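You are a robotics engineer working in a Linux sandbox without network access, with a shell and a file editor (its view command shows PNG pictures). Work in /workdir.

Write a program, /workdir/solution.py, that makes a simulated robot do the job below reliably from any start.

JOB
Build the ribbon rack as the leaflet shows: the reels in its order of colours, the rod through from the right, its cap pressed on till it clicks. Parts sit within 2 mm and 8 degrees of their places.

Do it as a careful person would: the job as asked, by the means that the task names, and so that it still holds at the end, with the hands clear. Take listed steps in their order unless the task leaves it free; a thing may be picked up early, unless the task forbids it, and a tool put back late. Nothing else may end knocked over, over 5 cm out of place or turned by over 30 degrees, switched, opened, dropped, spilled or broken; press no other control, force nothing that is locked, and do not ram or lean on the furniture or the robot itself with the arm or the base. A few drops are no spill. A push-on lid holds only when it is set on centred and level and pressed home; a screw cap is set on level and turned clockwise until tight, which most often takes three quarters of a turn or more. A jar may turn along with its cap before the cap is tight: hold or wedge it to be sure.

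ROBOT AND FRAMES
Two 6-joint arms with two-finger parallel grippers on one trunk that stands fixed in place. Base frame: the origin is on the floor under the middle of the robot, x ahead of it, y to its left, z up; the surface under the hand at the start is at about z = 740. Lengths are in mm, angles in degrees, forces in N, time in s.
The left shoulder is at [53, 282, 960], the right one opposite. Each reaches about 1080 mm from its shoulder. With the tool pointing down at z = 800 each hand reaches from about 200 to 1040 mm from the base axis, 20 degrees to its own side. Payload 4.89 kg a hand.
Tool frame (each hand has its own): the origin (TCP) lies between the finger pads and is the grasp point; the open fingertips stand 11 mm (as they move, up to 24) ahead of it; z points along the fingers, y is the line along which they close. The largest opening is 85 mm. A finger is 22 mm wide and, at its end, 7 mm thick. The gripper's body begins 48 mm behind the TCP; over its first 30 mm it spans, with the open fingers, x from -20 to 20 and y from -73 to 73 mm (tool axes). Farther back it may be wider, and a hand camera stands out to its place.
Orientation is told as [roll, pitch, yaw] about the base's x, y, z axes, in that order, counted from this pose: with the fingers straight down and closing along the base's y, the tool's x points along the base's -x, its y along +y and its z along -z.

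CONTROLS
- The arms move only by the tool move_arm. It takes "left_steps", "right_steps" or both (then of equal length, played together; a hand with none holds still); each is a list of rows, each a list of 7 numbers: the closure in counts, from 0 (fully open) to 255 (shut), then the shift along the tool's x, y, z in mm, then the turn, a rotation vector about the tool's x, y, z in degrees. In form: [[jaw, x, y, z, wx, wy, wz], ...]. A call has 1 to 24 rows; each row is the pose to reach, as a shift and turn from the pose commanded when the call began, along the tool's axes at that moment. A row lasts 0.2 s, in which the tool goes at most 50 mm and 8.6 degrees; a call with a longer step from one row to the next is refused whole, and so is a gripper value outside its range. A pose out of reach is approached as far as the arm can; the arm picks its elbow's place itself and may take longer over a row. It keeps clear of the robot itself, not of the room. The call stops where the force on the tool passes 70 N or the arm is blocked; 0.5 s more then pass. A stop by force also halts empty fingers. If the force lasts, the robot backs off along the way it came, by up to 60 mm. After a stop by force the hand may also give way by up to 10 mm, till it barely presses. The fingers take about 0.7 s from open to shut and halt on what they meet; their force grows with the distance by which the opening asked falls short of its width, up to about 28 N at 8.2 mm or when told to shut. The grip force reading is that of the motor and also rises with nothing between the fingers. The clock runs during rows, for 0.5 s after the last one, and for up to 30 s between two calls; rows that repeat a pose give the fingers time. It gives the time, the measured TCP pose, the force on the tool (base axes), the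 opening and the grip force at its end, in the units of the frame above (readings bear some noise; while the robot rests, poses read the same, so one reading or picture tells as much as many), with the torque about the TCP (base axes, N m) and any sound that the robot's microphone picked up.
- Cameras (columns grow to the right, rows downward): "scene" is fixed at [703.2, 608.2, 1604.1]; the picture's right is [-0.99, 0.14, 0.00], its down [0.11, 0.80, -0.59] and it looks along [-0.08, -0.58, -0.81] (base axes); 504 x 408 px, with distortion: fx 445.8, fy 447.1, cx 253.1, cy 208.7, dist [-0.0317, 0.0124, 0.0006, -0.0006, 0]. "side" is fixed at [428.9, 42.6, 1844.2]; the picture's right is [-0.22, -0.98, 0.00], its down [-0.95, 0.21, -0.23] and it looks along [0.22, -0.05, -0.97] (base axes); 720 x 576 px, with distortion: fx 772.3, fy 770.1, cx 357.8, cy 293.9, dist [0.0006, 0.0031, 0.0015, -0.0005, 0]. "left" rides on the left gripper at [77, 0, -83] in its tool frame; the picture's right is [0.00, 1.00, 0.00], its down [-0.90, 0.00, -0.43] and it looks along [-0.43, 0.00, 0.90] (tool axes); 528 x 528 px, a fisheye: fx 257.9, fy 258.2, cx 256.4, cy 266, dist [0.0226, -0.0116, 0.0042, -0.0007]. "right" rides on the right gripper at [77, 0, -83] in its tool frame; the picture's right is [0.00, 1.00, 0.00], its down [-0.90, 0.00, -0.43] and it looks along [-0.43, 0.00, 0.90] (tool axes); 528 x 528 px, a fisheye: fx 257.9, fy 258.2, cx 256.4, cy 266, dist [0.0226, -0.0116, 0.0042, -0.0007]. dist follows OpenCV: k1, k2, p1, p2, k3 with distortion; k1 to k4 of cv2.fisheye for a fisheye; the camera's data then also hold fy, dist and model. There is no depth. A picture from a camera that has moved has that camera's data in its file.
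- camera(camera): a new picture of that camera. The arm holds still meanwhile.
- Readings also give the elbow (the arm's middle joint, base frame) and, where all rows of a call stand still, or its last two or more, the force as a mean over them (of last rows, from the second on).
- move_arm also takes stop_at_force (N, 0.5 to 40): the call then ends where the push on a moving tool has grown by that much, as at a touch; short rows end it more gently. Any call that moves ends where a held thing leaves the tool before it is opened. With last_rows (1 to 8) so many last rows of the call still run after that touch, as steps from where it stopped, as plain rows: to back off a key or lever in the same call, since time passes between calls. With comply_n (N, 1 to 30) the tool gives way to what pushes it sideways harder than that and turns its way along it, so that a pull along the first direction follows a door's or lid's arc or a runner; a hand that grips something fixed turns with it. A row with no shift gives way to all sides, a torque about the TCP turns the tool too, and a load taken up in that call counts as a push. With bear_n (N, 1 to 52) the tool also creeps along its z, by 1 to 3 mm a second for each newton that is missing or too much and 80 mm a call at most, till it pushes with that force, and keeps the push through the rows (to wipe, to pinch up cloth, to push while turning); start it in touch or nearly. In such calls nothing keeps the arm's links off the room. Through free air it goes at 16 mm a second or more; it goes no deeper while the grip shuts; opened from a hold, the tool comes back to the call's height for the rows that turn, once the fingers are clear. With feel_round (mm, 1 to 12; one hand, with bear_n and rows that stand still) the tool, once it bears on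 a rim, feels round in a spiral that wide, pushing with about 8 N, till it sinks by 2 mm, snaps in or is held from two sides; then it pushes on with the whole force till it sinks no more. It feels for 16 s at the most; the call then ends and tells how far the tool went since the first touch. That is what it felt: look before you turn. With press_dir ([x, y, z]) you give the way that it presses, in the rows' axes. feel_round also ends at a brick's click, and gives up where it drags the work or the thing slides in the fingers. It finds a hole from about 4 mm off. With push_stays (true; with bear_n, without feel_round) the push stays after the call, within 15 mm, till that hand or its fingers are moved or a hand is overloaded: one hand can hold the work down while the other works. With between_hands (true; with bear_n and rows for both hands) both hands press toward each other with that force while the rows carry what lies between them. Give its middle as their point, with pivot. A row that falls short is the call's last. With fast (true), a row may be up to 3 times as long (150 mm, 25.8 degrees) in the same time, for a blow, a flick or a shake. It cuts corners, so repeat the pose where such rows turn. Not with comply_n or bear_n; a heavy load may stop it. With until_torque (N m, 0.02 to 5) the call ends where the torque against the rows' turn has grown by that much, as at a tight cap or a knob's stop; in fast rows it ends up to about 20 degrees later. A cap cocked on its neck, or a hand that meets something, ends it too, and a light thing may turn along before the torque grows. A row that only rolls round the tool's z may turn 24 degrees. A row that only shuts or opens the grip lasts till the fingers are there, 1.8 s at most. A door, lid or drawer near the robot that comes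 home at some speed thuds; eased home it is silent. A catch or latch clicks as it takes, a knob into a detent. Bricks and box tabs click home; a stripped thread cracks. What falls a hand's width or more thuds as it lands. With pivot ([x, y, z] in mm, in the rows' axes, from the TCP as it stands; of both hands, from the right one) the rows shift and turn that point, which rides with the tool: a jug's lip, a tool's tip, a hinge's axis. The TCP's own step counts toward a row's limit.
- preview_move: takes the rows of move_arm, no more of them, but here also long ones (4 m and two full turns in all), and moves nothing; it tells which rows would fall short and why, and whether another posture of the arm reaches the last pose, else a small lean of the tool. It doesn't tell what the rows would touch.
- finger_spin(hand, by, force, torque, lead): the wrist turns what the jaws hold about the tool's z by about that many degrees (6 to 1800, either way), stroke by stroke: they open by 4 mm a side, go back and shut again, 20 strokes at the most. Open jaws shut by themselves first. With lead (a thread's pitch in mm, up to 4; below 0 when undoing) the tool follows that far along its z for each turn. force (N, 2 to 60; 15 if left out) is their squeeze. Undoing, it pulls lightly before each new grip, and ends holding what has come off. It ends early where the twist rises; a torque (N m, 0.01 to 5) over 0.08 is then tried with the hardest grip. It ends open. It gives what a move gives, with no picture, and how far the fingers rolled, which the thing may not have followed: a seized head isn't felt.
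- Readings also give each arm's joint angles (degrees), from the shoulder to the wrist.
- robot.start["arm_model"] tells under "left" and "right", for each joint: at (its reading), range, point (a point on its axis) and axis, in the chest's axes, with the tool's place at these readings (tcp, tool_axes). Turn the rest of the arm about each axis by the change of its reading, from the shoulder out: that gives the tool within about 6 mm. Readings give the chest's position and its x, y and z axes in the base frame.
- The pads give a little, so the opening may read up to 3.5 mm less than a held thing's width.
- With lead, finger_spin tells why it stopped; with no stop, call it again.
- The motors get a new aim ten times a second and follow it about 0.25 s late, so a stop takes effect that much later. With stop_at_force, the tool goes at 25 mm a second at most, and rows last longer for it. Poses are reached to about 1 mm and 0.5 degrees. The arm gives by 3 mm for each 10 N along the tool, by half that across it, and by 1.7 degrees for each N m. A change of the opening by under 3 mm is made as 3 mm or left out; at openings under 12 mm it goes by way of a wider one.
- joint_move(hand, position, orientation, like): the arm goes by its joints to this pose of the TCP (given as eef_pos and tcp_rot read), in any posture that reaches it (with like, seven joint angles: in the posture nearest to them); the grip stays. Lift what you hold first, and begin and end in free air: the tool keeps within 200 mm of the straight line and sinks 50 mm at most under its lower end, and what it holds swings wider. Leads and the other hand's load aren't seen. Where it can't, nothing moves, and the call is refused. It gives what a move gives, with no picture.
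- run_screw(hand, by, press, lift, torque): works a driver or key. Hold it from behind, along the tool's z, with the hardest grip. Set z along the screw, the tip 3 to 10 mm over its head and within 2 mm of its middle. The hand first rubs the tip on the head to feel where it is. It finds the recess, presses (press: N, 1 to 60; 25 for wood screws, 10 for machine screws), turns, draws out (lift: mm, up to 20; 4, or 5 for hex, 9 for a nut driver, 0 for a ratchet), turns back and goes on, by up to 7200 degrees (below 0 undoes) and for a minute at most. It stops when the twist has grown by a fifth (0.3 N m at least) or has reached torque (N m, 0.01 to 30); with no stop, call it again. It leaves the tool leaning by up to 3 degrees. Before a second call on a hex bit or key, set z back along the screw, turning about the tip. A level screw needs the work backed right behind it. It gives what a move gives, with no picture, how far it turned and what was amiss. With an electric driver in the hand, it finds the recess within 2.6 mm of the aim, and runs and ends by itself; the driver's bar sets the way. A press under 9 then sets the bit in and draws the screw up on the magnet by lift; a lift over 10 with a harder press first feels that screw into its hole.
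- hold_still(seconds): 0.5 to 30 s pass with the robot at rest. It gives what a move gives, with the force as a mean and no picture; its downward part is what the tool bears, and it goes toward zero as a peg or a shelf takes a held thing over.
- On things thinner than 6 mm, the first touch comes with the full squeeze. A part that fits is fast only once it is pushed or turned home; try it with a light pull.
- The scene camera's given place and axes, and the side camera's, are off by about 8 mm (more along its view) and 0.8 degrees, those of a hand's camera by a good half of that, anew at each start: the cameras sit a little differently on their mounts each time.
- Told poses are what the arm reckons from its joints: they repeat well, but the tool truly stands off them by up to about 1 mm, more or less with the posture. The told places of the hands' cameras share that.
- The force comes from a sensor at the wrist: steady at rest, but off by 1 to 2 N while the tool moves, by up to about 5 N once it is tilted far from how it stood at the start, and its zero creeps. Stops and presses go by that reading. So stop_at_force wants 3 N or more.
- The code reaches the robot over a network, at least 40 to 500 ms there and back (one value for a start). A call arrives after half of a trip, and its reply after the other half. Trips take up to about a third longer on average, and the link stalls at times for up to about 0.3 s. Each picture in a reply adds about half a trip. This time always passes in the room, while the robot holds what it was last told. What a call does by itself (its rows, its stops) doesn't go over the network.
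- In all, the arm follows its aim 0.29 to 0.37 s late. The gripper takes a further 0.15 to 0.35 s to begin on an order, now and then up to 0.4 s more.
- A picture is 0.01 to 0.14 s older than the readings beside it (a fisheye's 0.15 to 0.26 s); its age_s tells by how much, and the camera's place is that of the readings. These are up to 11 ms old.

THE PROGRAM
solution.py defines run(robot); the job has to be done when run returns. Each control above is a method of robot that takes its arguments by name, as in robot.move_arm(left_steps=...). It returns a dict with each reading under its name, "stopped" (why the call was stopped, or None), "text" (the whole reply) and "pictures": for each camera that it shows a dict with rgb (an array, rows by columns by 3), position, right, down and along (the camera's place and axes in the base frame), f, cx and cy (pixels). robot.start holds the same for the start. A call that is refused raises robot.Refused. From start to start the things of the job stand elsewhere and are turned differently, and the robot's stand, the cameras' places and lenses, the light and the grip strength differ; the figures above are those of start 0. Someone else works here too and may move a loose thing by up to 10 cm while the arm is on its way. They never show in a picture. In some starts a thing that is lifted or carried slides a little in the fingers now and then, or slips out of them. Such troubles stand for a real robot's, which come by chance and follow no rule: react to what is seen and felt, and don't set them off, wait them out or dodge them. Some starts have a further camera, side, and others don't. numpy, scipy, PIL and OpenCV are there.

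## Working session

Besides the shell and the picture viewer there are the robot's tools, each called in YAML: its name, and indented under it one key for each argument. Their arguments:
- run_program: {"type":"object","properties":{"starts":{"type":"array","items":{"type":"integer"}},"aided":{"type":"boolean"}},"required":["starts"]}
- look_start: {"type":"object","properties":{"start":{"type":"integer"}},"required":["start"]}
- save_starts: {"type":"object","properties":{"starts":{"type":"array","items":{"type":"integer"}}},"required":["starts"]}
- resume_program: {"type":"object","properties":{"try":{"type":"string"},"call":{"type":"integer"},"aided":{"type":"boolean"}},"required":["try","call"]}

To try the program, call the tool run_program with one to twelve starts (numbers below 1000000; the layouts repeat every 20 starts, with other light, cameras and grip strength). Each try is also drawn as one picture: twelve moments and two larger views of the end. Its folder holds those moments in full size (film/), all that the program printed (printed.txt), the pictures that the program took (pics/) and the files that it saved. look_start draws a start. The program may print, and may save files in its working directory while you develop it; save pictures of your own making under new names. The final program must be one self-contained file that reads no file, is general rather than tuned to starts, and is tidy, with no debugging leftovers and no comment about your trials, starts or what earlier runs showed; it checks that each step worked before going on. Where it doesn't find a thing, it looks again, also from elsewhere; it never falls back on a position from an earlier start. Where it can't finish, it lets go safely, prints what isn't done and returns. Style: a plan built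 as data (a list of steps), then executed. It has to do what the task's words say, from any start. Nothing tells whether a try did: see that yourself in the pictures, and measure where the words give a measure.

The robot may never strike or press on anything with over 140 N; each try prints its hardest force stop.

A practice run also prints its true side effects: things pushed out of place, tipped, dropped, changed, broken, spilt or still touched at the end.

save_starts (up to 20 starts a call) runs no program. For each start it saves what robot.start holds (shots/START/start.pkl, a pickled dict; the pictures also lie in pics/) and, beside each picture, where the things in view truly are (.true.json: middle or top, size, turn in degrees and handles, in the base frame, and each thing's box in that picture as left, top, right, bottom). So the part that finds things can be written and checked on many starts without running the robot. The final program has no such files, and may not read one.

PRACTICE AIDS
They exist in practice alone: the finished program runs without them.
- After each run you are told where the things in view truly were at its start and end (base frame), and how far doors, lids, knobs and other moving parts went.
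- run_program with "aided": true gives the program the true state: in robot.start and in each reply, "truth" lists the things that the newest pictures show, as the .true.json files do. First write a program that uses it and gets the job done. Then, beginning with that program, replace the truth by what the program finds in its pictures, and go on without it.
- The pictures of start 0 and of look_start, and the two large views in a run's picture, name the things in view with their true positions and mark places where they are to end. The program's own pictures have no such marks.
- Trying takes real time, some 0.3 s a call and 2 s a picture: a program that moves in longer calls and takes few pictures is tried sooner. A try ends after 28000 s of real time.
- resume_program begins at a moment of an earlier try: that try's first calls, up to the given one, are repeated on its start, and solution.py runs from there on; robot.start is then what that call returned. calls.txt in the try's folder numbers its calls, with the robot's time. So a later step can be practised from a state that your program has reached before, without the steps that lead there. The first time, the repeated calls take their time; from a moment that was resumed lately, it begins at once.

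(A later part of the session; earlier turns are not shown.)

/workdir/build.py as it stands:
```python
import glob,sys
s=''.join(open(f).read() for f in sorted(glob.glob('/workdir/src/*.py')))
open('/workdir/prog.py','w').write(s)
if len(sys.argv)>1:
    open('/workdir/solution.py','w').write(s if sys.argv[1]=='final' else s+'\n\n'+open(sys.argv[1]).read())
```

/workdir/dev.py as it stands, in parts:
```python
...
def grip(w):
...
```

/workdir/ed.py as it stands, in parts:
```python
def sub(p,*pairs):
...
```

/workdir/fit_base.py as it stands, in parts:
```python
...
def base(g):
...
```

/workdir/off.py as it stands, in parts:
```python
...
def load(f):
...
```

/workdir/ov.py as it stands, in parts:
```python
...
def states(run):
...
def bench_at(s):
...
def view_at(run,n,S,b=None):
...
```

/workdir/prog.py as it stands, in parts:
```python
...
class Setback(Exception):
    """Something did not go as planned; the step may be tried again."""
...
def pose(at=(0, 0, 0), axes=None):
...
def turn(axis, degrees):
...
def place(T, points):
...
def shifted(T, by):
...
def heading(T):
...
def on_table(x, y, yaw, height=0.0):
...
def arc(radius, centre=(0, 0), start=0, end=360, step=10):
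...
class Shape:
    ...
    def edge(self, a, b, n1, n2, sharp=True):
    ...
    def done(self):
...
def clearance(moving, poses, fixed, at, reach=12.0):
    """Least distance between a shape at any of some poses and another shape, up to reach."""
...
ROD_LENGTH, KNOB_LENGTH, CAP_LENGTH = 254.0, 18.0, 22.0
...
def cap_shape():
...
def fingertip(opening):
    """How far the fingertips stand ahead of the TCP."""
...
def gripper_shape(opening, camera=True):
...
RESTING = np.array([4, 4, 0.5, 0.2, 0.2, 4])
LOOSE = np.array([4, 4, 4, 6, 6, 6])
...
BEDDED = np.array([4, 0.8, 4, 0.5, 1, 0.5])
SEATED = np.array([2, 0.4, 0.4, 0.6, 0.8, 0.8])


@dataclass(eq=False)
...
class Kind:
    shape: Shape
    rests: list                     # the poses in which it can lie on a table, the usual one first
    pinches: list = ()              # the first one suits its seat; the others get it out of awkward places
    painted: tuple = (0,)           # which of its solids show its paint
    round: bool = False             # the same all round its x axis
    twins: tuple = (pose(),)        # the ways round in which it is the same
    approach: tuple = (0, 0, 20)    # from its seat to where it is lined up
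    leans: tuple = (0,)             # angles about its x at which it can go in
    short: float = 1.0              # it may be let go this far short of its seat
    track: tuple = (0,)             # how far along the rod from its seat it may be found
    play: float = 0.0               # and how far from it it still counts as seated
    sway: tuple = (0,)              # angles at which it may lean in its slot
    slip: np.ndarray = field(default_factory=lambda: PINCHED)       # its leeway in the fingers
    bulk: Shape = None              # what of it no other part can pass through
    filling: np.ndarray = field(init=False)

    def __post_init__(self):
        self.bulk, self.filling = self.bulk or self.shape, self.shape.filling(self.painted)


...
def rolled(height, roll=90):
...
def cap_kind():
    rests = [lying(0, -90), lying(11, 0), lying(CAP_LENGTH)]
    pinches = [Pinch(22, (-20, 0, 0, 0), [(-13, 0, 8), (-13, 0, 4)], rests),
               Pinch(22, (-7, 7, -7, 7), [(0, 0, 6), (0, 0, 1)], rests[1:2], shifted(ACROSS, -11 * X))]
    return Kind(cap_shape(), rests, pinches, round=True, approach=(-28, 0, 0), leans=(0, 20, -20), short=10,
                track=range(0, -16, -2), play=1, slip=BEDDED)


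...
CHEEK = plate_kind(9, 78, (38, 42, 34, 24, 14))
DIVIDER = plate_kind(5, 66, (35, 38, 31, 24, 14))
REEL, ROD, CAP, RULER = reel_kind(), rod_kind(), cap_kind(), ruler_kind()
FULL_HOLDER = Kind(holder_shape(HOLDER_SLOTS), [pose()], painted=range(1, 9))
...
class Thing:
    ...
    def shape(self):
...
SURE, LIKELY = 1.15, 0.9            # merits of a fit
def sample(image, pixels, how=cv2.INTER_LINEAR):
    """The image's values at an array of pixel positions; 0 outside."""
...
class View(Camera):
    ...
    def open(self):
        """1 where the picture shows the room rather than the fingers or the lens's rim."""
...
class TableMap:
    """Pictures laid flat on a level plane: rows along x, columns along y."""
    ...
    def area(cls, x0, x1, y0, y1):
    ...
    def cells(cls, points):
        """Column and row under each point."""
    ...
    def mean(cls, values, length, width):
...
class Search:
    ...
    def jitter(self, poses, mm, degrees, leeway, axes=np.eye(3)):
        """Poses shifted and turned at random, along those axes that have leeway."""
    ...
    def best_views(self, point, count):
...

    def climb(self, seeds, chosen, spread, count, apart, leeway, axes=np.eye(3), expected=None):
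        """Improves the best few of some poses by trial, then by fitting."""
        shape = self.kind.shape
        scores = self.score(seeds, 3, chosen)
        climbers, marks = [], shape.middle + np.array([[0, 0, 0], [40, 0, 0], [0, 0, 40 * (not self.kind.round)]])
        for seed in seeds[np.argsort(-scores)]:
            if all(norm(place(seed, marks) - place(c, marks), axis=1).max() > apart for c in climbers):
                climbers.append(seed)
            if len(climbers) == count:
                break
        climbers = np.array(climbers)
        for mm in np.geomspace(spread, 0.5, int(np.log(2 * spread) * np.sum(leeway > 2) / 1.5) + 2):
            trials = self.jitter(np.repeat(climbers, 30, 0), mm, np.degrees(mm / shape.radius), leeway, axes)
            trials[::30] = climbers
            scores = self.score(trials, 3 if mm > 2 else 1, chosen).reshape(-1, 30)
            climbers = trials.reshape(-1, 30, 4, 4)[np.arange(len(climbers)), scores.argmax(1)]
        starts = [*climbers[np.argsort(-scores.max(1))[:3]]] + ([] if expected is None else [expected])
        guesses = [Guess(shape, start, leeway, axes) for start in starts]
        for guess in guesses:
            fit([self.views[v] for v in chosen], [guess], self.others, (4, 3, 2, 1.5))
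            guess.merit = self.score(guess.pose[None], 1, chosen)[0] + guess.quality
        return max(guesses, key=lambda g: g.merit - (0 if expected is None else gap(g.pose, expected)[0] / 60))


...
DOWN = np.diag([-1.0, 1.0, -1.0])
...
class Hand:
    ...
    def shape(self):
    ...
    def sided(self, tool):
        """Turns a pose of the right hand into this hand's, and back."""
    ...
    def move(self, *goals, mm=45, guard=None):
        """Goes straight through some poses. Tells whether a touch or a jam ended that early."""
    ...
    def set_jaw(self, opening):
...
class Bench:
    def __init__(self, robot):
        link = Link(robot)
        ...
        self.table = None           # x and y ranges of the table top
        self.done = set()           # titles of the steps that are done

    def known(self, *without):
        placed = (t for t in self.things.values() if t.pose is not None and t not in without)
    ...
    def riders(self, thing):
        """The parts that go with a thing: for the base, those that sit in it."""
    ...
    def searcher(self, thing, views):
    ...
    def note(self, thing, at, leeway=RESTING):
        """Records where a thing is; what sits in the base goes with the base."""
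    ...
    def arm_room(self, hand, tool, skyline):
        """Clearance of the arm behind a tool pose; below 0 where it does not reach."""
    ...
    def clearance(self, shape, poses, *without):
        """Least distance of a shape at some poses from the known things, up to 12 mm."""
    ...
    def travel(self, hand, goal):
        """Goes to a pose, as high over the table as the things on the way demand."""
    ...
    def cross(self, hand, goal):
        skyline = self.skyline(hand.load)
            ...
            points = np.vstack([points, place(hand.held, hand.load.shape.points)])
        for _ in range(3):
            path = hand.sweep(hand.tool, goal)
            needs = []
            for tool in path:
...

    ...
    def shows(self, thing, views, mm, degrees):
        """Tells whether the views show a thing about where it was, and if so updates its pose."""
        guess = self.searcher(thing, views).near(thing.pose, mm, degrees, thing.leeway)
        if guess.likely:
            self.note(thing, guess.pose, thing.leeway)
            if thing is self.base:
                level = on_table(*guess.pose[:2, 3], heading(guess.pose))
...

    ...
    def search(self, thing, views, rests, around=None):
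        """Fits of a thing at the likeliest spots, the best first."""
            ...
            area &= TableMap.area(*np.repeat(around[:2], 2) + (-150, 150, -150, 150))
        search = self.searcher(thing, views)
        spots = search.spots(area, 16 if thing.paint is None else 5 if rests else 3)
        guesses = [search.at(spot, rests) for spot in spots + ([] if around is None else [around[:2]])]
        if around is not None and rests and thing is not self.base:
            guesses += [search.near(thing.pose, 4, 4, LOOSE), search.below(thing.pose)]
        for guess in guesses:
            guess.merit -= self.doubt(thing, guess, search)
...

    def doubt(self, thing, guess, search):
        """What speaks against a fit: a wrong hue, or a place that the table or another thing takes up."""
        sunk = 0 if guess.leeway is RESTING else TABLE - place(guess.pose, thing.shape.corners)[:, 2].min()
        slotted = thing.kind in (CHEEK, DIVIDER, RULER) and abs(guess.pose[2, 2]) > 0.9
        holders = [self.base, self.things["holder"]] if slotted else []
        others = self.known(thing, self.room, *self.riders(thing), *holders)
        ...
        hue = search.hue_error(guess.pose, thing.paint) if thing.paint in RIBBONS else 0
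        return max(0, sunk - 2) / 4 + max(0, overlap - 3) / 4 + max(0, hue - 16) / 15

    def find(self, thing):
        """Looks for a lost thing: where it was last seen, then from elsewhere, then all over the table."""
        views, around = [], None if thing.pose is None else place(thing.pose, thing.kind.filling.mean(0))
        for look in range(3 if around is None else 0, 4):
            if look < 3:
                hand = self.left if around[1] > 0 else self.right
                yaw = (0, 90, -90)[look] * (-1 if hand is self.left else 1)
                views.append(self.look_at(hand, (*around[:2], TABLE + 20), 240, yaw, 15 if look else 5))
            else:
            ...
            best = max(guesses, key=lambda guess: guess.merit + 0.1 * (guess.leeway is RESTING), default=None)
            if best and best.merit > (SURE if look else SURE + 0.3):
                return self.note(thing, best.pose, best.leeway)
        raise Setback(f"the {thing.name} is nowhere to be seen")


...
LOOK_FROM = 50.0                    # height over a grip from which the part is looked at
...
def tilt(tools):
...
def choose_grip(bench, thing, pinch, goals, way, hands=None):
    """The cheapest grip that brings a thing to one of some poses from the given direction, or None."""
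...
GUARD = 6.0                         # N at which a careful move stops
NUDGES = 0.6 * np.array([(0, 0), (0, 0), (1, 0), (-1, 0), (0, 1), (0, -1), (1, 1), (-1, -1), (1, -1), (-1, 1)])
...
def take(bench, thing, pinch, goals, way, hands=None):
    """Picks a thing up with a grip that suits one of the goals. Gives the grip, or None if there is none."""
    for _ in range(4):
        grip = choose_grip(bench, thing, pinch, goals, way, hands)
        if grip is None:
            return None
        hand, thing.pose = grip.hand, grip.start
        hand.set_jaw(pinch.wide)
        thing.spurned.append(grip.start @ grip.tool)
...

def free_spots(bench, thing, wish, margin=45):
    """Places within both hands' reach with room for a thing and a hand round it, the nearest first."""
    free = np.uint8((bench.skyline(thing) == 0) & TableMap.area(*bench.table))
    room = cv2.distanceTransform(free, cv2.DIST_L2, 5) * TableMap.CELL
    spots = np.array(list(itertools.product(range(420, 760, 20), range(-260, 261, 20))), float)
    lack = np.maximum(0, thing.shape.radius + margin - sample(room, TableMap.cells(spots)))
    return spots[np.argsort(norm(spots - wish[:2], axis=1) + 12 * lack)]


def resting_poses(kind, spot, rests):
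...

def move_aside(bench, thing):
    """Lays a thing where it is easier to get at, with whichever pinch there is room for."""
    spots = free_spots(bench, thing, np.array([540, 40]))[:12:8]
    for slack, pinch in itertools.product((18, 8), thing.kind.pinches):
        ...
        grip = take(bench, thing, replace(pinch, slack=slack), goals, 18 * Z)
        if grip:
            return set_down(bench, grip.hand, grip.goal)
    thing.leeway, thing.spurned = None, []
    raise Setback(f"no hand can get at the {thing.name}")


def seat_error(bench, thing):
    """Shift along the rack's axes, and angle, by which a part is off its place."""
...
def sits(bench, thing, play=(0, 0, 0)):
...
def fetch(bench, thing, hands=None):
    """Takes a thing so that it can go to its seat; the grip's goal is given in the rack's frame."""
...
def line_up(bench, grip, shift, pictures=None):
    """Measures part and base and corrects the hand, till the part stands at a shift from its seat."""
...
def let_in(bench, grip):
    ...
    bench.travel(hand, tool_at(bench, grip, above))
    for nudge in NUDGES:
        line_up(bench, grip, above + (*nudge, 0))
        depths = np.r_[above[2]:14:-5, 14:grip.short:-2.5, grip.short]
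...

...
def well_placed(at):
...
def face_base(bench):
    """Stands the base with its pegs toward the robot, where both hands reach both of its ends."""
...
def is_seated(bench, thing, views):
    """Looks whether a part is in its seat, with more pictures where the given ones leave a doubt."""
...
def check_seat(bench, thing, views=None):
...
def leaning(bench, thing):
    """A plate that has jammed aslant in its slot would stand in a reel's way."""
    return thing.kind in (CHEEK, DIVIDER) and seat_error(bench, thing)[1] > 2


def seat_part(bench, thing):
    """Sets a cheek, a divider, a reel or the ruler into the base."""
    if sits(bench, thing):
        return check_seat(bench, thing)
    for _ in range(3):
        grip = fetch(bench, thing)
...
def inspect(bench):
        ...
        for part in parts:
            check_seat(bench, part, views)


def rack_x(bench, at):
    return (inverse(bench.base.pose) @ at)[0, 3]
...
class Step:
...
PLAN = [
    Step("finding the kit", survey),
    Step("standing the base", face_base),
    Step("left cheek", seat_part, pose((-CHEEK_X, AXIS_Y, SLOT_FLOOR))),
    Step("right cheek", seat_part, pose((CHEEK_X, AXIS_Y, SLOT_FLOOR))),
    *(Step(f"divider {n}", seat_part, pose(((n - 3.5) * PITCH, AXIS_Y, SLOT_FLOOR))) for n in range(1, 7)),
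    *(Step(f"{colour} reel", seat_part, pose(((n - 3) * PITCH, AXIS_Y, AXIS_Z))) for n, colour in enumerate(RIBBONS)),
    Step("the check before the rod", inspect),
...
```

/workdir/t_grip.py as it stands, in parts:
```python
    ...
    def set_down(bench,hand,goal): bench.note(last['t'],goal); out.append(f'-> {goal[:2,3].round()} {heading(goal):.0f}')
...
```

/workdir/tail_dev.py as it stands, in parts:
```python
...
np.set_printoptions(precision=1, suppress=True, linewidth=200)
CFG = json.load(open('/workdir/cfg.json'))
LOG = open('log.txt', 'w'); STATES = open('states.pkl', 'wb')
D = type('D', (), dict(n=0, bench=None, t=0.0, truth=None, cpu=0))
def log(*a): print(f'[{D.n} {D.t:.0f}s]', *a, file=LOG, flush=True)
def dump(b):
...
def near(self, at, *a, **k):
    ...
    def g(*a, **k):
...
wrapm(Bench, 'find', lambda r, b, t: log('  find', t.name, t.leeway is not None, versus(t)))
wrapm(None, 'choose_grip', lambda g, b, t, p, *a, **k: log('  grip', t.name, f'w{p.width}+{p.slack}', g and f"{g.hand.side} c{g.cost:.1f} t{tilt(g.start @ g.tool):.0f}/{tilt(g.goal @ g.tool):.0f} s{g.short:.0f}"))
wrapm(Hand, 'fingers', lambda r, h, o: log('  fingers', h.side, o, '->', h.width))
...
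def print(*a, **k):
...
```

```bash
cd /workdir && export OMP_NUM_THREADS=1 OPENBLAS_NUM_THREADS=1; rm -rf src_019; cp -r src src_019; cat ed.py; cat > e1.py <<'E'
from ed import sub
sub('20', '''    twins: tuple = (pose(),)        # the ways round in which it is the same
''', '''    twins: tuple = (pose(),)        # the ways round in which it is the same
    guises: tuple = (pose(),)       # the ways round in which it only looks much the same
''',
'''SEATED = np.array([2, 0.4, 0.4, 0.6, 0.8, 0.8])
''', '''SEATED = np.array([2, 0.4, 0.4, 0.6, 0.8, 0.8])
SLOTTED = np.array([1, 4, 4, 6, 2, 1])
''',
'''    return Kind(cap_shape(), rests, pinches, round=True, approach=(-28, 0, 0), leans=(0, 20, -20), short=10,
                track=range(0, -16, -2), play=1, slip=BEDDED)''',
'''    return Kind(cap_shape(), rests, pinches, round=True, guises=(pose(), shifted(turn(Z, 180), -CAP_LENGTH * X)),
                approach=(-28, 0, 0), leans=(0, 20, -20), short=10, track=range(0, -16, -2), play=1, slip=BEDDED)''')
sub('30', '''    def climb(self, seeds''', '''    def tipped(self, seat):
        """The best fit of a plate that has tipped over within the plane of its slot."""
        seeds = self.jitter(np.tile(seat, (2000, 1, 1)), 12, 300, SLOTTED, seat[:3, :3])
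        guess = self.climb(seeds, self.best_views(seat[:3, 3], 3), 5, 10, 8, SLOTTED, seat[:3, :3])
        return replace(guess, leeway=LOOSE)

    def climb(self, seeds''')
sub('50', '''        guess = self.searcher(thing, views).near(thing.pose, mm, degrees, thing.leeway)
        if guess.likely:
            self.note(thing, guess.pose, thing.leeway)
''', '''        search = self.searcher(thing, views)
        guesses = [search.near(thing.pose @ guise, mm, degrees, thing.leeway) for guise in thing.kind.guises]
        guess = max(guesses, key=lambda guess: guess.merit + 0.08 * (guess is guesses[0]))
        if guess.likely:
            self.note(thing, guess.pose, thing.leeway)
''',
'''        for guess in guesses:
            guess.merit -= self.doubt''', '''        if thing.home is not None and thing.kind in PLATES:
            guesses.append(search.tipped(self.base.pose @ thing.home))
        for guess in guesses:
            guess.merit -= self.doubt''',
'''        """What speaks against a fit: a wrong hue, or a place that the table or another thing takes up."""
''', '''        """What speaks against a fit: a wrong hue, or a place that is off the table or taken up already."""
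        x0, x1, y0, y1 = self.table
        middle = place(guess.pose, thing.shape.middle)[:2]
        outside = norm(middle - np.clip(middle, (x0 + 20, y0), (x1, y1)))
''',
'''        slotted = thing.kind in (CHEEK, DIVIDER, RULER) and abs(guess.pose[2, 2]) > 0.9
''', '''        slotted = abs(guess.pose[2, 0]) < 0.2 if thing.kind in PLATES else thing.kind is RULER
''',
'''        return max(0, sunk - 2) / 4 + max(0, overlap - 3) / 4 + max(0, hue - 16) / 15''',
'''        return outside / 10 + max(0, sunk - 2) / 4 + max(0, overlap - 3) / 4 + max(0, hue - 16) / 15''')
sub('20', '''REEL, ROD, CAP, RULER =''', '''PLATES = CHEEK, DIVIDER
REEL, ROD, CAP, RULER =''')
sub('70', '''def free_spots(bench, thing, wish, margin=45):
    """Places within both hands' reach with room for a thing and a hand round it, the nearest first."""
    free = np.uint8((bench.skyline(thing) == 0) & TableMap.area(*bench.table))
    room = cv2.distanceTransform(free, cv2.DIST_L2, 5) * TableMap.CELL
    spots = np.array(list(itertools.product(range(420, 760, 20), range(-260, 261, 20))), float)
    lack = np.maximum(0, thing.shape.radius + margin - sample(room, TableMap.cells(spots)))
''', '''def elbow_room(bench, thing, points):
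    """How far each of some points is from the other things and from the table's edge."""
    free = np.uint8((bench.skyline(thing) == 0) & TableMap.area(*bench.table))
    return sample(cv2.distanceTransform(free, cv2.DIST_L2, 5), TableMap.cells(points)) * TableMap.CELL


def free_spots(bench, thing, wish, margin=45):
    """Places within both hands' reach with room for a thing and a hand round it, the nearest first."""
    spots = np.array(list(itertools.product(range(420, 760, 20), range(-260, 261, 20))), float)
    lack = np.maximum(0, thing.shape.radius + margin - elbow_room(bench, thing, spots))
''',
'''def move_aside(bench, thing):
    """Lays a thing where it is easier to get at, with whichever pinch there is room for."""
''', '''def drag(bench, thing):
    """Bears on a thing with shut fingers and draws it toward more room. Tells whether a hand got at it."""
    skyline, points = bench.skyline(thing), place(thing.pose, thing.shape.points)
    top = pose((*thing.middle[:2], points[norm((points - thing.middle)[:, :2], axis=1) < 13, 2].max()))
    steps = np.array([(*side, 0) for side in arc(60, step=15)])
    fouling = [min(2, bench.clearance(thing.shape, [shifted(thing.pose, step * i / 8) for i in range(1, 9)], thing))
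               for step in steps]
    merits = 10 * np.array(fouling) + elbow_room(bench, thing, points + steps[:, None]).mean(1)
    hands = sorted(bench.hands, key=lambda hand: hand.sided(top)[1, 3])
    for step, lean, hand, yaw in itertools.product(steps[np.argsort(-merits)[:6]], (0, 15, 30), hands, range(0, 360, 30)):
        tool = top @ turn(Z, yaw) @ turn(Y, lean) @ pose(fingertip(0) * Z, DOWN)
        way = [shifted(tool, shift) for shift in (LOOK_FROM * Z, 20 * Z, 0 * Z, step / 2, step)]
        if min(bench.arm_room(hand, at, skyline) for at in way) > 0 and bench.clearance(gripper_shape(0), way, thing) > 2:
            hand.set_jaw(0)
            bench.travel(hand, way[0])
            hand.move(way[1], shifted(tool, -4 * Z), mm=3, guard=GUARD)
            bearing = shifted(hand.tool, -2.5 * Z)
            hand.move(bearing, shifted(bearing, step), mm=4, guard=3 * GUARD)
            hand.move(shifted(hand.tool, LOOK_FROM * Z), mm=20)
            return True
    return False


def move_aside(bench, thing):
    """Lays a thing where it is easier to get at, with whichever pinch there is room for; else drags it."""
''',
'''    thing.leeway, thing.spurned = None, []
    raise Setback(f"no hand can get at the {thing.name}")
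''', '''    dragged = drag(bench, thing)
    thing.leeway, thing.spurned = None, []
    if not dragged:
        raise Setback(f"no hand can get at the {thing.name}")
''',
'''    for _ in range(3):
        rack = bench.base.pose
''', '''    for _ in range(4):
        if thing.leeway is None:
            bench.find(thing)
        rack = bench.base.pose
''',
'''    for nudge in NUDGES:
        line_up(bench, grip, above''', '''    for nudge in NUDGES * max(1, thing.kind.play):
        line_up(bench, grip, above''')
sub('80', '''    if grip is None:
        return move_aside(bench, base) or face_base(bench)
    set_down(bench, grip.hand, goal)
    if not well_placed(base.pose):''', '''    if grip:
        set_down(bench, grip.hand, goal)
    else:
        move_aside(bench, base)
    if not well_placed(base.pose):''',
'''    """A plate that has jammed aslant in its slot would stand in a reel's way."""
    return thing.kind in (CHEEK, DIVIDER) and seat_error(bench, thing)[1] > 2
''', '''    """A plate that has jammed aslant in its slot would stand in the way of the reels to come."""
    only_plates = all(part.kind in PLATES for part in bench.riders(bench.base))
    return only_plates and seat_error(bench, thing)[1] > 2
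''',
'''    if sits(bench, thing):
        return check_seat(bench, thing)
''', '''    if sits(bench, thing, (4, 4, 4)) and is_seated(bench, thing, None) and not leaning(bench, thing):
        return
''',
'''            check_seat(bench, part, views)
''', '''            check_seat(bench, part, views)
            if leaning(bench, part):
                bench.done.discard(part.name)
''')
sub('90', '''    *(Step(f"{colour} reel"''', '''    Step("the check before the reels", inspect),
    *(Step(f"{colour} reel"''')
E
python3 e1.py && python3 build.py && cat ov.py | head -30
```

```text
def sub(p,*pairs):
    p='/workdir/src/'+[f for f in __import__('os').listdir('/workdir/src') if f.startswith(p)][0]; s=open(p).read()
    for a,b in zip(pairs[::2],pairs[1::2]):
        if isinstance(a,tuple):
            i=s.index(a[0]); j=s.index(a[1],i+1) if a[1] else len(s); s=s[:i]+b+s[j:]
        else:
            assert s.count(a)==1,(s.count(a),a); s=s.replace(a,b)
    open(p,'w').write(s)
# usage: ov.py RUN n1 n2 ... [-c crop] [-r raw]; draws the program's world on its pictures
from off import *
import json
from PIL import Image
def states(run):
    f=open(f'/workdir/runs/{run}/states.pkl','rb'); S={}
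    while True:
        try: n,s=pickle.load(f); S[n]=s
        except EOFError: return S
def bench_at(s):
    r=R0(); r.start=s['readings']; b=Bench(r); b.table=s['table']
    for k,v in s['things'].items(): b.things[k].__dict__.update(v)
    for h in b.hands: h.__dict__.update(s['hands'][h.side]); h.load=h.load and b.things[h.load]
    return b
def view_at(run,n,S,b=None):
    cams=[int(l.split()[0]) for l in open(f'/workdir/runs/{run}/calls.txt') if 'camera' in l]
    files=sorted(glob.glob(f'/workdir/runs/{run}/pics/*.png'),key=lambda f:int(f.split('/')[-1].split('_')[0]))
    f=files[cams.index(n)-len(cams)]
    j=json.load(open(f[:-4]+'.json')); j['rgb']=np.array(Image.open(f).convert('RGB')); side=f[:-4].split('_')[-1]
    own=bench_at(S[n]); v=View(getattr(own,side),j)
    if b: v.hand=getattr(b,side)
    return own,v
if __name__=='__main__':
    run=glob.glob(f'/workdir/runs/{sys.argv[1]}*')[0].split('/')[-1]; S=states(run); ims=[]
    args=sys.argv[2:]; raw='-r' in args; full='-f' in args
    for n in [int(a) for a in args if a[0]!='-']:
        b,v=view_at(run,n,S)
        im=draw(v,[] if raw else [(t.shape,t.pose) for t in b.known(b.room)],scale=2)
        im=cv2.resize(im,None,fx=.62,fy=.62,interpolation=cv2.INTER_AREA) if full else im[300:940,200:840]
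        cv2.putText(im,str(n),(5,20),0,.7,(0,255,255),2); ims.append(im)
```

```bash
cd /workdir && export OMP_NUM_THREADS=1 OPENBLAS_NUM_THREADS=1; cat > e1.py <<'E'
from ed import sub
sub('50', '''        slotted = abs(guess.pose[2, 0]) < 0.2 if thing.kind in PLATES else thing.kind is RULER
''', '''        slotted = sunk < -3 and (abs(guess.pose[2, 0]) < 0.2 if thing.kind in PLATES else thing.kind is RULER)
''')
E
python3 e1.py && python3 build.py; sed -i 's/h.load=h.load and b.things\[h.load\]$/h.load=h.load and b.things[h.load]; h.pinch=h.pinch and Pinch(**h.pinch) if hasattr(h,"pinch") and isinstance(h.pinch,dict) else None/' ov.py
cat > t_z.py <<'E'
from ov import *
import time
np.set_printoptions(precision=2,suppress=True)
run='019_start116'; S=states(run)
for ns in ([169],[177],[177,179],[177,179,182]):
    b=bench_at(S[ns[-1]]); vs=[view_at(run,n,S,b)[1] for n in ns]; t=b.things['divider 5']; t.leeway=None
    t0=time.time(); G=b.search(t,vs,t.kind.rests,t.middle)
    print(ns,[(round(g.merit,2),round(g.quality,2),place(g.pose,t.shape.middle).round(),g.pose[2,:3].round(2)) for g in G[:3]],round(time.time()-t0,1))
t.pose,t.leeway=G[0].pose,LOOSE; k=t.kind; rack=b.base.pose
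show=lambda g:g and f"{g.hand.side} c{g.cost:.1f} t{tilt(g.start @ g.tool):.0f}/{tilt(g.goal @ g.tool):.0f}"
print('seat',show(choose_grip(b,t,k.pinches[0],[rack@t.home@w for w in k.twins],rack[:3,:3]@k.approach)))
spots=free_spots(b,t,np.array([540,40]))[:12:8]
for slack,p in itertools.product((18,8),k.pinches):
    print('  ',p.width,slack,show(choose_grip(b,t,replace(p,slack=slack),[x for s in spots for x in resting_poses(k,s,p.onto)],18*Z)))
print('cap flips')
for run,ns in (('019_start113',(486,488,500,502,517,519,521,536,538)),('019_start114',(411,413,423,425,442,444,446,450,453,455))):
    S=states(run)
    for n in ns:
        b,v=view_at(run,n,S); t=b.things['cap']; s=b.searcher(t,[v])
        print(run,n,[(round(g.merit,2),round(g.quality,2)) for g in (s.near(t.pose@w,4,3,t.leeway) for w in CAP.guises)])
E
python3 t_z.py
```

```text
[169] [(np.float64(1.54), np.float64(1.0), array([726., -24., 783.]), array([ 0.  , -0.25,  0.97])), (np.float64(1.49), np.float64(0.89), array([728., -24., 781.]), array([-0., -0.,  1.])), (np.float64(1.42), np.float64(0.87), array([725., -24., 791.]), array([ 0.01, -0.33,  0.95]))] 1.9
[177] [(np.float64(1.55), np.float64(1.0), array([726., -24., 790.]), array([ 0.  , -0.26,  0.97])), (np.float64(1.48), np.float64(0.88), array([728., -24., 781.]), array([0.  , 0.01, 1.  ])), (np.float64(1.38), np.float64(0.97), array([708., -24., 777.]), array([0.  , 0.01, 1.  ]))] 1.9
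[177, 179] [(np.float64(1.29), np.float64(0.84), array([714., -24., 782.]), array([-0.01,  0.95,  0.32])), (np.float64(1.12), np.float64(0.52), array([728., -24., 781.]), array([-0.03,  0.01,  1.  ])), (np.float64(-0.65), np.float64(0.69), array([711., -20., 777.]), array([-0.11,  0.03,  0.99]))] 3.8
[177, 179, 182] [(np.float64(1.31), np.float64(0.85), array([714., -24., 782.]), array([-0.  ,  0.94,  0.34])), (np.float64(0.97), np.float64(0.37), array([728., -24., 781.]), array([0.02, 0.01, 1.  ])), (np.float64(-0.56), np.float64(0.64), array([705., -24., 774.]), array([ 0., -0.,  1.]))] 6.0
seat None
   48 18 None
   66 18 None
   5 18 right c1.0 t9/11
   48 8 None
   66 8 None
   5 8 right c0.9 t12/8
cap flips
019_start113 486 [(np.float64(1.79), np.float64(0.88)), (np.float64(1.3), np.float64(0.58))]
019_start113 488 [(np.float64(1.8), np.float64(0.85)), (np.float64(1.64), np.float64(0.81))]
019_start113 500 [(np.float64(1.77), np.float64(0.63)), (np.float64(1.84), np.float64(0.75))]
019_start113 502 [(np.float64(1.62), np.float64(0.6)), (np.float64(1.76), np.float64(0.66))]
019_start113 517 [(np.float64(1.76), np.float64(0.58)), (np.float64(2.08), np.float64(0.88))]
019_start113 519 [(np.float64(1.71), np.float64(0.56)), (np.float64(2.07), np.float64(0.88))]
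019_start113 521 [(np.float64(1.46), np.float64(0.42)), (np.float64(1.78), np.float64(0.65))]
019_start113 536 [(np.float64(1.8), np.float64(0.65)), (np.float64(2.01), np.float64(0.83))]
019_start113 538 [(np.float64(1.7), np.float64(0.56)), (np.float64(1.99), np.float64(0.81))]
019_start114 411 [(np.float64(2.02), np.float64(0.88)), (np.float64(1.49), np.float64(0.58))]
019_start114 413 [(np.float64(1.93), np.float64(0.74)), (np.float64(1.79), np.float64(0.82))]
019_start114 423 [(np.float64(1.67), np.float64(0.59)), (np.float64(1.85), np.float64(0.77))]
019_start114 425 [(np.float64(1.32), np.float64(0.58)), (np.float64(1.44), np.float64(0.68))]
019_start114 442 [(np.float64(1.66), np.float64(0.58)), (np.float64(1.91), np.float64(0.81))]
019_start114 444 [(np.float64(1.61), np.float64(0.52)), (np.float64(1.91), np.float64(0.78))]
019_start114 446 [(np.float64(1.53), np.float64(0.54)), (np.float64(1.57), np.float64(0.56))]
019_start114 450 [(np.float64(1.42), np.float64(0.54)), (np.float64(1.99), np.float64(0.92))]
019_start114 453 [(np.float64(1.65), np.float64(0.58)), (np.float64(1.83), np.float64(0.71))]
019_start114 455 [(np.float64(1.48), np.float64(0.54)), (np.float64(1.5), np.float64(0.5))]
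```

```bash
cd /workdir && export OMP_NUM_THREADS=1 OPENBLAS_NUM_THREADS=1; cat > e1.py <<'E'
from ed import sub
sub('50', '0.08 * (guess is guesses[0])', '0.05 * (guess is guesses[0])',
'''        self.done = set()           # titles of the steps that are done
''', '''        self.done = set()           # titles of the steps that are done
        self.askew = itertools.cycle((0, 30, -30))      # each search looks from other sides than the last
''',
'''        for look in range(3 if around is None else 0, 4):
''', '''        askew = next(self.askew)
        for look in range(3 if around is None else 0, 4):
''',
'''                yaw = (0, 90, -90)[look] * (-1 if hand is self.left else 1)
''', '''                yaw = (0, 90, -90)[look] * (-1 if hand is self.left else 1) + askew
''',
'''            if best and best.merit > (SURE if look else SURE + 0.3):
''', '''            if best and (best.merit > SURE if look else best.merit > SURE + 0.3 and best.leeway is RESTING):
''')
s=open('tail_dev.py').read()
s=s.replace("CFG = json.load(open('/workdir/cfg.json'))\n","CFG = json.load(open('/workdir/cfg.json')); CFG = CFG.get(os.getcwd().split('start')[-1], CFG)\n")
open('tail_dev.py','w').write(s)
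E
python3 e1.py && python3 build.py tail_dev.py; cat > cfg.json <<'E'
{"118":{"resume":{"try":"019_start118","call":101},"until":"divider 3"},
 "116":{"resume":{"try":"019_start116","call":163},"until":"the check before the reels"},
 "114":{"resume":{"try":"019_start114","call":415}}}
E
```

```text
(no output)
```

resume_program:
  try: "019_start118"
  call: 101
  aided: true

```text
start 118: the program ran to its end; ended at 454 s after 69 calls; force stops 0; side effects: none; picture: runs/020_start118/film.png
truly, at the start (base frame, mm): rack base middle [655.0, -22.0, 758.0], turned -81.0 degrees; end cheek middle [744.0, 278.0, 784.0], turned -91.0 degrees; divider middle [654.0, 326.0, 778.0], turned -91.0 degrees; divider middle [654.0, 280.0, 778.0], turned -91.0 degrees; divider middle [652.0, 188.0, 778.0], turned -91.0 degrees; divider middle [744.0, 324.0, 778.0], turned -91.0 degrees; divider middle [743.0, 232.0, 778.0], turned -91.0 degrees; divider middle [742.0, 186.0, 778.0], turned -91.0 degrees; end cheek middle [653.0, 234.0, 784.0], turned -91.0 degrees; ribbon reel middle [609.0, -368.0, 751.0], turned 85.0 degrees; ribbon reel middle [776.0, -220.0, 751.0], turned 94.0 degrees; ribbon reel middle [486.0, -462.0, 751.0], turned -89.0 degrees; ribbon reel middle [592.0, -209.0, 751.0], turned -144.0 degrees; ribbon reel middle [713.0, -448.0, 751.0], turned -103.0 degrees; ribbon reel middle [850.0, -366.0, 751.0], turned 75.0 degrees; ribbon reel middle [434.0, -305.0, 751.0], turned 45.0 degrees
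truly, at the end (base frame, mm): rack base middle [655.0, -22.0, 758.0], turned -81.0 degrees; end cheek middle [685.0, -131.0, 787.0], turned -81.0 degrees; divider middle [654.0, 326.0, 778.0], turned -91.0 degrees; divider middle [654.0, 280.0, 778.0], turned -91.0 degrees; divider middle [661.0, 27.0, 781.0], turned 99.0 degrees; divider middle [744.0, 324.0, 778.0], turned -91.0 degrees; divider middle [665.0, -4.0, 781.0], turned -82.0 degrees; divider middle [656.0, 59.0, 781.0], turned -81.0 degrees; end cheek middle [651.0, 92.0, 787.0], turned -81.0 degrees; ribbon reel middle [609.0, -368.0, 751.0], turned 85.0 degrees; ribbon reel middle [776.0, -220.0, 751.0], turned 94.0 degrees; ribbon reel middle [486.0, -462.0, 751.0], turned -89.0 degrees; ribbon reel middle [592.0, -209.0, 751.0], turned -144.0 degrees; ribbon reel middle [713.0, -448.0, 751.0], turned -103.0 degrees; ribbon reel middle [850.0, -366.0, 751.0], turned 75.0 degrees; ribbon reel middle [434.0, -305.0, 751.0], turned 45.0 degrees
the rack is built
```

resume_program:
  try: "019_start116"
  call: 163
  aided: true

```text
start 116: the program ran to its end; ended at 1040 s after 376 calls; force stops 0; side effects: none; picture: runs/021_start116/film.png
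truly, at the start (base frame, mm): rack base middle [716.0, 22.0, 758.0], turned -91.0 degrees; end cheek middle [628.0, 320.0, 784.0], turned -65.0 degrees; divider middle [527.0, 324.0, 778.0], turned -65.0 degrees; divider middle [546.0, 282.0, 778.0], turned -65.0 degrees; divider middle [585.0, 199.0, 778.0], turned -65.0 degrees; divider middle [609.0, 362.0, 778.0], turned -65.0 degrees; divider middle [647.0, 278.0, 778.0], turned -65.0 degrees; divider middle [667.0, 237.0, 778.0], turned -65.0 degrees; end cheek middle [566.0, 240.0, 784.0], turned -65.0 degrees; ribbon reel middle [800.0, -356.0, 751.0], turned 28.0 degrees; ribbon reel middle [792.0, -205.0, 751.0], turned -11.0 degrees; ribbon reel middle [563.0, -418.0, 751.0], turned -164.0 degrees; ribbon reel middle [678.0, -254.0, 751.0], turned 82.0 degrees; ribbon reel middle [758.0, -468.0, 751.0], turned 107.0 degrees; ribbon reel middle [961.0, -281.0, 751.0], turned -89.0 degrees; ribbon reel middle [551.0, -160.0, 751.0], turned -174.0 degrees
truly, at the end (base frame, mm): rack base middle [715.0, 23.0, 758.0], turned -91.0 degrees; end cheek middle [727.0, -91.0, 787.0], turned -91.0 degrees; divider middle [420.0, -80.0, 764.0], turned -90.0 degrees; divider middle [728.0, 7.0, 781.0], turned -91.0 degrees; divider middle [729.0, 102.0, 781.0], turned -91.0 degrees; divider middle [609.0, 362.0, 778.0], turned -65.0 degrees; divider middle [728.0, 38.0, 781.0], turned -90.0 degrees; divider middle [728.0, 70.0, 781.0], turned -91.0 degrees; end cheek middle [729.0, 136.0, 787.0], turned -91.0 degrees; ribbon reel middle [800.0, -356.0, 751.0], turned 28.0 degrees; ribbon reel middle [792.0, -205.0, 751.0], turned -11.0 degrees; ribbon reel middle [563.0, -418.0, 751.0], turned -164.0 degrees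; ribbon reel middle [678.0, -254.0, 751.0], turned 82.0 degrees; ribbon reel middle [758.0, -468.0, 751.0], turned 107.0 degrees; ribbon reel middle [961.0, -281.0, 751.0], turned -89.0 degrees; ribbon reel middle [551.0, -160.0, 751.0], turned -174.0 degrees
divider 5: no grip brings the divider 5 to its seat
divider 5: no grip brings the divider 5 to its seat
divider 5: no grip brings the divider 5 to its seat
divider 5: no grip brings the divider 5 to its seat
divider 5: no grip brings the divider 5 to its seat
divider 5: no grip brings the divider 5 to its seat
divider 5: no grip brings the divider 5 to its seat
divider 5: no grip brings the divider 5 to its seat
not done: divider 5, divider 6, the check before the reels
```

```bash
cd /workdir && export OMP_NUM_THREADS=1 OPENBLAS_NUM_THREADS=1; sed -n '2,26p' runs/020_start118/log.txt | cut -c1-170; echo; grep -v "sight" runs/021_start116/log.txt | cut -c1-170 | head -40
```

```text
[103 282s]   in_rack divider 2 1 q0.27 n17 [-2.3 -0.  -0.1]
[103 282s]   search divider 2 1 views rests 2.25[831. 137. 743.] 2.25[831. 137. 743.] 1.39[831. 119. 743.]
[103 282s]   find divider 2 True err[ 0.3 -0.4  0.5]
[103 282s]   grip divider 2 w48+18 None
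[103 282s]   grip divider 2 w48+18 None
[103 282s]   grip divider 2 w66+18 None
[103 282s]   grip divider 2 w5+18 None
[103 282s]   grip divider 2 w48+8 None
[103 282s]   grip divider 2 w66+8 None
[103 282s]   grip divider 2 w5+8 None
[105 298s]   ! stopped in row 20 (left hand): the force on the tool changed by as much as  [] ('left', array([798.6, 130.3, 768.9]), array([ 0. , -0.4,  1.3]))
[109 308s]   in_rack divider 2 1 q0.21 n15 [-1.5  0.  -0.1]
[109 308s]   search divider 2 1 views rests 2.31[774. 122. 742.] 2.31[774. 122. 742.] 2.24[774. 122. 748.]
[109 308s]   find divider 2 True err[ 0.1 -0.6  0.4]
[109 308s]   grip divider 2 w48+18 None
[109 308s]   grip divider 2 w48+18 left c1.1 t4/4 s0
[111 314s]   sight divider 2 m2.25 q0.92 n82 moved[0.4 0.  0.1] 0.2deg cpu0.2 err[ 0.6 -0.5  0.5]
[113 319s]   sight divider 2 m2.28 q0.97 n87 moved[-0.1  0.2  0.3] 0.2deg cpu0.2 err[ 0.4 -0.3  0.8]
[114 322s]   fingers left 0 -> 48.1
[116 326s]   held divider 2 m1.90 q0.90 n62 moved[-0.1  0.1  0.3] 0.3deg cpu0.2 err[-0.2  0.   0.8] w 48.1
[118 331s]   fingers left 54 -> 54.0
[120 333s]   sight divider 2 m2.18 q0.89 n79 moved[0.2 0.2 0.1] 0.4deg cpu0.2 err[0.2 0.2 0.6]
[120 333s]   grip divider 2 w48+18 right c7.8 t41/49 s0
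[123 344s]   sight divider 2 m2.19 q0.99 n91 moved[-0.4 -0.2  0.5] 0.2deg cpu0.2 err[-0.2 -0.   1.1]
[125 348s]   sight divider 2 m2.15 q0.98 n90 moved[-0.2  0.3 -0.1] 0.0deg cpu0.2 err[-0.4  0.3  1. ]

[163 0s] STEP divider 5 cpu 1
[167 401s]   in_rack divider 5 1 q0.89 n32 [-0.5  0.  -0. ]
[167 401s]   search divider 5 1 views rests 1.49[728. -24. 748.] 1.47[712. -24. 751.] 1.35[716. -24. 756.]
[169 408s]   in_rack divider 5 2 q0.49 n49 [-0.4 -0.  -0. ]
[169 408s]   search divider 5 2 views rests 1.29[745. -25. 772.] 1.09[728. -24. 748.] 0.57[727. -25. 790.]
[169 408s]   in_rack divider 5 2 q0.49 n49 [-0.4 -0.  -0. ]
[169 408s]   search divider 5 2 views free 1.31[744. -24. 768.] 1.09[728. -24. 748.] -0.57[730. -24. 803.]
[169 408s]   find divider 5 True err[-0.5  0.3 -1.5]
[169 408s]   grip divider 5 w48+18 None
[169 408s]   grip divider 5 w48+18 None
[169 408s]   grip divider 5 w66+18 None
[169 408s]   grip divider 5 w5+18 right c1.3 t10/11 s0
[175 431s]   fingers right 0 -> 4.8
[177 434s]   held divider 5 m1.42 q1.00 n21 moved[ 0.9 -0.1 -3.3] 7.4deg cpu0.1 err[ 1.6  0.1 -0.8] w 4.8
[179 438s]   fingers right 11 -> 10.8
[181 440s]   grip divider 5 w48+18 None
[181 440s]   grip divider 5 w48+18 None
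[181 440s]   grip divider 5 w66+18 None
[181 440s]   grip divider 5 w5+18 right c0.3 t4/4 s0
[186 451s]   fingers right 0 -> 4.8
[188 453s]   held divider 5 m1.44 q1.00 n23 moved[ 0.3  0.1 -0.9] 1.9deg cpu0.1 err[ 0.9  0.6 -1.3] w 4.8
[190 457s]   fingers right 11 -> 10.8
[192 459s]   grip divider 5 w48+18 None
[192 459s]   grip divider 5 w48+18 None
[192 459s]   grip divider 5 w66+18 None
[192 459s]   grip divider 5 w5+18 right c0.3 t4/4 s0
[197 470s]   fingers right 0 -> 4.8
[199 471s]   held divider 5 m1.42 q1.00 n22 moved[-0.1 -0.1  0.5] 1.5deg cpu0.1 err[0.6 0.1 0.3] w 4.8
[201 476s]   fingers right 11 -> 10.8
[203 478s]   grip divider 5 w48+18 None
[203 478s]   grip divider 5 w48+18 None
[203 478s]   grip divider 5 w66+18 None
[203 478s]   grip divider 5 w5+18 right c0.3 t4/4 s0
[208 488s]   fingers right 0 -> 4.8
[210 490s]   held divider 5 m1.45 q1.00 n23 moved[ 0.3  0.1 -0.9] 2.2deg cpu0.1 err[ 0.7  0.7 -0.9] w 4.8
[212 494s]   fingers right 11 -> 10.8
[214 496s] PRINT divider 5: no grip brings the divider 5 to its seat
[216 500s] STEP divider 5 cpu 22
[216 500s]   grip divider 5 w48+18 None
[216 500s]   grip divider 5 w48+18 None
```

```bash
cd /workdir && export OMP_NUM_THREADS=1 OPENBLAS_NUM_THREADS=1; cat > e1.py <<'E'
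from ed import sub
sub('70', '''    for slack, pinch in itertools.product((18, 8), thing.kind.pinches):
        goals = [goal for spot in spots for goal in resting_poses(thing.kind, spot, pinch.onto)]
''', '''    for choices, slack, pinch in itertools.product((1, 3), (18, 8), thing.kind.pinches):
        goals = [goal for spot in spots for goal in resting_poses(thing.kind, spot, pinch.onto[:choices])]
''')
sub('20', '''[(0, 0, 5)], [flat], rolled(middle))''', '''[(0, 0, 5), (0, 0, 1)], [flat], rolled(middle))''',
'''    onto: list                      # the poses in which a part that is held so is put down
''', '''    onto: list                      # the poses in which a part that is held so is put down; the best first
''')
E
python3 e1.py && python3 build.py tail_dev.py
cat > t_land.py <<'E'
# usage: t_land.py seed count : planner on random landing poses
from ov import *
import time, prog, re
rng=np.random.default_rng(int(sys.argv[1])); runs=['019_start115','019_start117','019_start119','016_start90','016_start93','016_start97']; SS={}
trace=[]
def take(bench,thing,pinch,goals,way,hands=None):
    g=choose_grip(bench,thing,pinch,goals,way,hands)
    if g: trace.append(f'{pinch.width}+{pinch.slack}:c{g.cost:.0f}'); g.hand.load=thing
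    return g
def set_down(bench,hand,goal): hand.load.pose=goal; hand.load=None; trace.append('>'+str(goal[2,:3].round().astype(int).tolist()))
prog.take,prog.set_down=take,set_down
def travel(self,hand,goal): hand.at=goal
def move(self,*goals,mm=0,guard=None):
    if guard==3*GUARD: T.pose=shifted(T.pose,goals[1][:3,3]-goals[0][:3,3]); trace.append('drag')
Bench.travel=travel; Hand.move=move; Bench.find=lambda self,t:setattr(t,'leeway',RESTING)
for i in range(int(sys.argv[2])):
    run=rng.choice(runs); S=SS.get(run) or SS.setdefault(run,states(run))
    name=rng.choice(sys.argv[3:] or ['left cheek','divider 2','divider 5','red reel','blue reel','cap','cap','ruler','rod'])
    n=[int(l[1:].split()[0]) for l in open(f'runs/{run}/log.txt') if f'STEP {name} ' in l][0]
    b=bench_at(S[n]); T=t=b.things[name]; t.home=[p.seat for p in PLAN if p.title==name][0]; start=t.middle
    while True:
        at=start+rng.uniform(0,1)*(b.base.middle-start)+rng.normal(0,150 if name in('cap',) or 'reel' in name else 60,3); r=rng.integers(name=='rod',len(t.kind.rests)); rest=t.kind.rests[r]
        p=on_table(*at[:2],rng.uniform(0,360))@shifted(rest,-place(rest,t.shape.middle)*(1,1,0))
        if b.table[0]+30<at[0]<b.table[1] and b.table[2]<at[1]<b.table[3] and min(clearance(t.shape,[p],o.shape,o.pose) for o in b.known(t))>0: break
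    t.pose=p; trace.clear(); t0=time.time()
    try: fetch(b,t,{'cap':[b.left],'rod':[b.right]}.get(name)); res='ok'
    except Setback as e: res='FAIL '+str(e)
    if res!='ok' or len(trace)>3 or '-v' in os.environ.get('V',''): print(run,name,'rest',r,at[:2].round(),round(heading(p)),trace,res,round(time.time()-t0),flush=True)
    if res!='ok': pickle.dump((run,n,name,p),open(f'v/land_{sys.argv[1]}_{i}.pkl','wb')); print('   saved',f'v/land_{sys.argv[1]}_{i}.pkl')
print('done')
E
sed -i 's/^import time, prog, re/import time, prog, re, os/' t_land.py; head -5 off.py; (timeout 550 python3 t_land.py 1 70 > v/l1.txt 2>&1 &  timeout 550 python3 t_land.py 2 70 > v/l2.txt 2>&1; wait); cut -c1-200 v/l1.txt v/l2.txt
```

```text
# offline helpers
from prog import *
import pickle,glob,time,sys
from mont import mont
np.set_printoptions(precision=2,suppress=True,linewidth=170)
019_start117 divider 2 rest 2 [639.  81.] 94 ['66+18:c8', '>[-1, 0, 0]', '48+18:c0', '>[-1, 0, 0]', '48+18:c0', '>[-1, 0, 0]', '48+18:c0', '>[-1, 0, 0]'] FAIL no grip brings the divider 2 to its seat 
   saved v/land_1_9.pkl
016_start97 cap rest 1 [ 627. -174.] 180 ['22+18:c8', '>[1, 0, 0]', '22+18:c0', '>[1, 0, 0]', '22+18:c0', '>[1, 0, 0]', '22+18:c0', '>[1, 0, 0]'] FAIL no grip brings the cap to its seat 64
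   saved v/land_1_13.pkl
019_start115 cap rest 2 [ 550. -254.] 82 ['22+18:c0', '>[1, 0, 0]', '22+18:c0', '>[1, 0, 0]', '22+18:c0', '>[1, 0, 0]', '22+18:c0', '>[1, 0, 0]'] FAIL no grip brings the cap to its seat 17
   saved v/land_1_34.pkl
019_start115 divider 5 rest 2 [628. 184.] 139 ['66+18:c7', '>[1, 0, 0]', '48+18:c0', '>[1, 0, 0]', '48+18:c0', '>[1, 0, 0]', '48+18:c0', '>[1, 0, 0]'] FAIL no grip brings the divider 5 to its seat 6
   saved v/land_1_45.pkl
016_start90 ruler rest 1 [599. -21.] 59 ['10+18:c3', '>[0, 1, -1]', '18+18:c4', '>[0, 0, -1]', '18+18:c0', '>[0, 0, -1]', '18+18:c0', '>[0, 0, -1]'] FAIL no grip brings the ruler to its seat 20
   saved v/land_1_56.pkl
016_start93 rod rest 1 [816.  48.] -89 [] FAIL no hand can get at the rod 97
   saved v/land_1_59.pkl
016_start97 ruler rest 1 [585. -91.] 104 ['10+18:c3', '>[0, 1, -1]', '18+18:c4', '>[0, 0, -1]', '18+18:c0', '>[0, 0, -1]', '18+18:c0', '>[0, 0, -1]'] FAIL no grip brings the ruler to its seat 15
   saved v/land_1_60.pkl
016_start97 cap rest 2 [ 541. -461.] 99 ['22+18:c1', '>[1, 0, 0]', '22+18:c0', '>[1, 0, 0]', '22+18:c0', '>[1, 0, 0]', '22+18:c0', '>[1, 0, 0]'] FAIL no grip brings the cap to its seat 9
   saved v/land_1_68.pkl
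done
019_start115 cap rest 2 [ 653. -291.] 80 ['22+18:c0', '>[1, 0, 0]', '22+18:c0', '>[1, 0, 0]', '22+18:c0', '>[1, 0, 0]', '22+18:c0', '>[1, 0, 0]'] FAIL no grip brings the cap to its seat 14
   saved v/land_2_11.pkl
019_start119 cap rest 2 [496.  73.] -69 ['22+18:c0', '>[1, 0, 0]', '22+18:c0', '>[1, 0, 0]', '22+18:c0', '>[1, 0, 0]', '22+18:c0', '>[1, 0, 0]'] FAIL no grip brings the cap to its seat 12
   saved v/land_2_26.pkl
019_start115 cap rest 2 [ 503. -339.] -80 ['22+18:c0', '>[1, 0, 0]', '22+18:c0', '>[1, 0, 0]', '22+18:c0', '>[1, 0, 0]', '22+18:c0', '>[1, 0, 0]'] FAIL no grip brings the cap to its seat 14
   saved v/land_2_53.pkl
019_start115 cap rest 2 [ 432. -199.] 126 ['22+18:c1', '>[1, 0, 0]', '22+18:c0', '>[1, 0, 0]', '22+18:c0', '>[1, 0, 0]', '22+18:c0', '>[1, 0, 0]'] FAIL no grip brings the cap to its seat 15
   saved v/land_2_59.pkl
019_start119 cap rest 2 [ 569. -165.] -177 ['22+18:c0', '>[1, 0, 0]', '22+18:c0', '>[1, 0, 0]', '22+18:c0', '>[1, 0, 0]', '22+18:c0', '>[1, 0, 0]'] FAIL no grip brings the cap to its seat 10
   saved v/land_2_63.pkl
done
```

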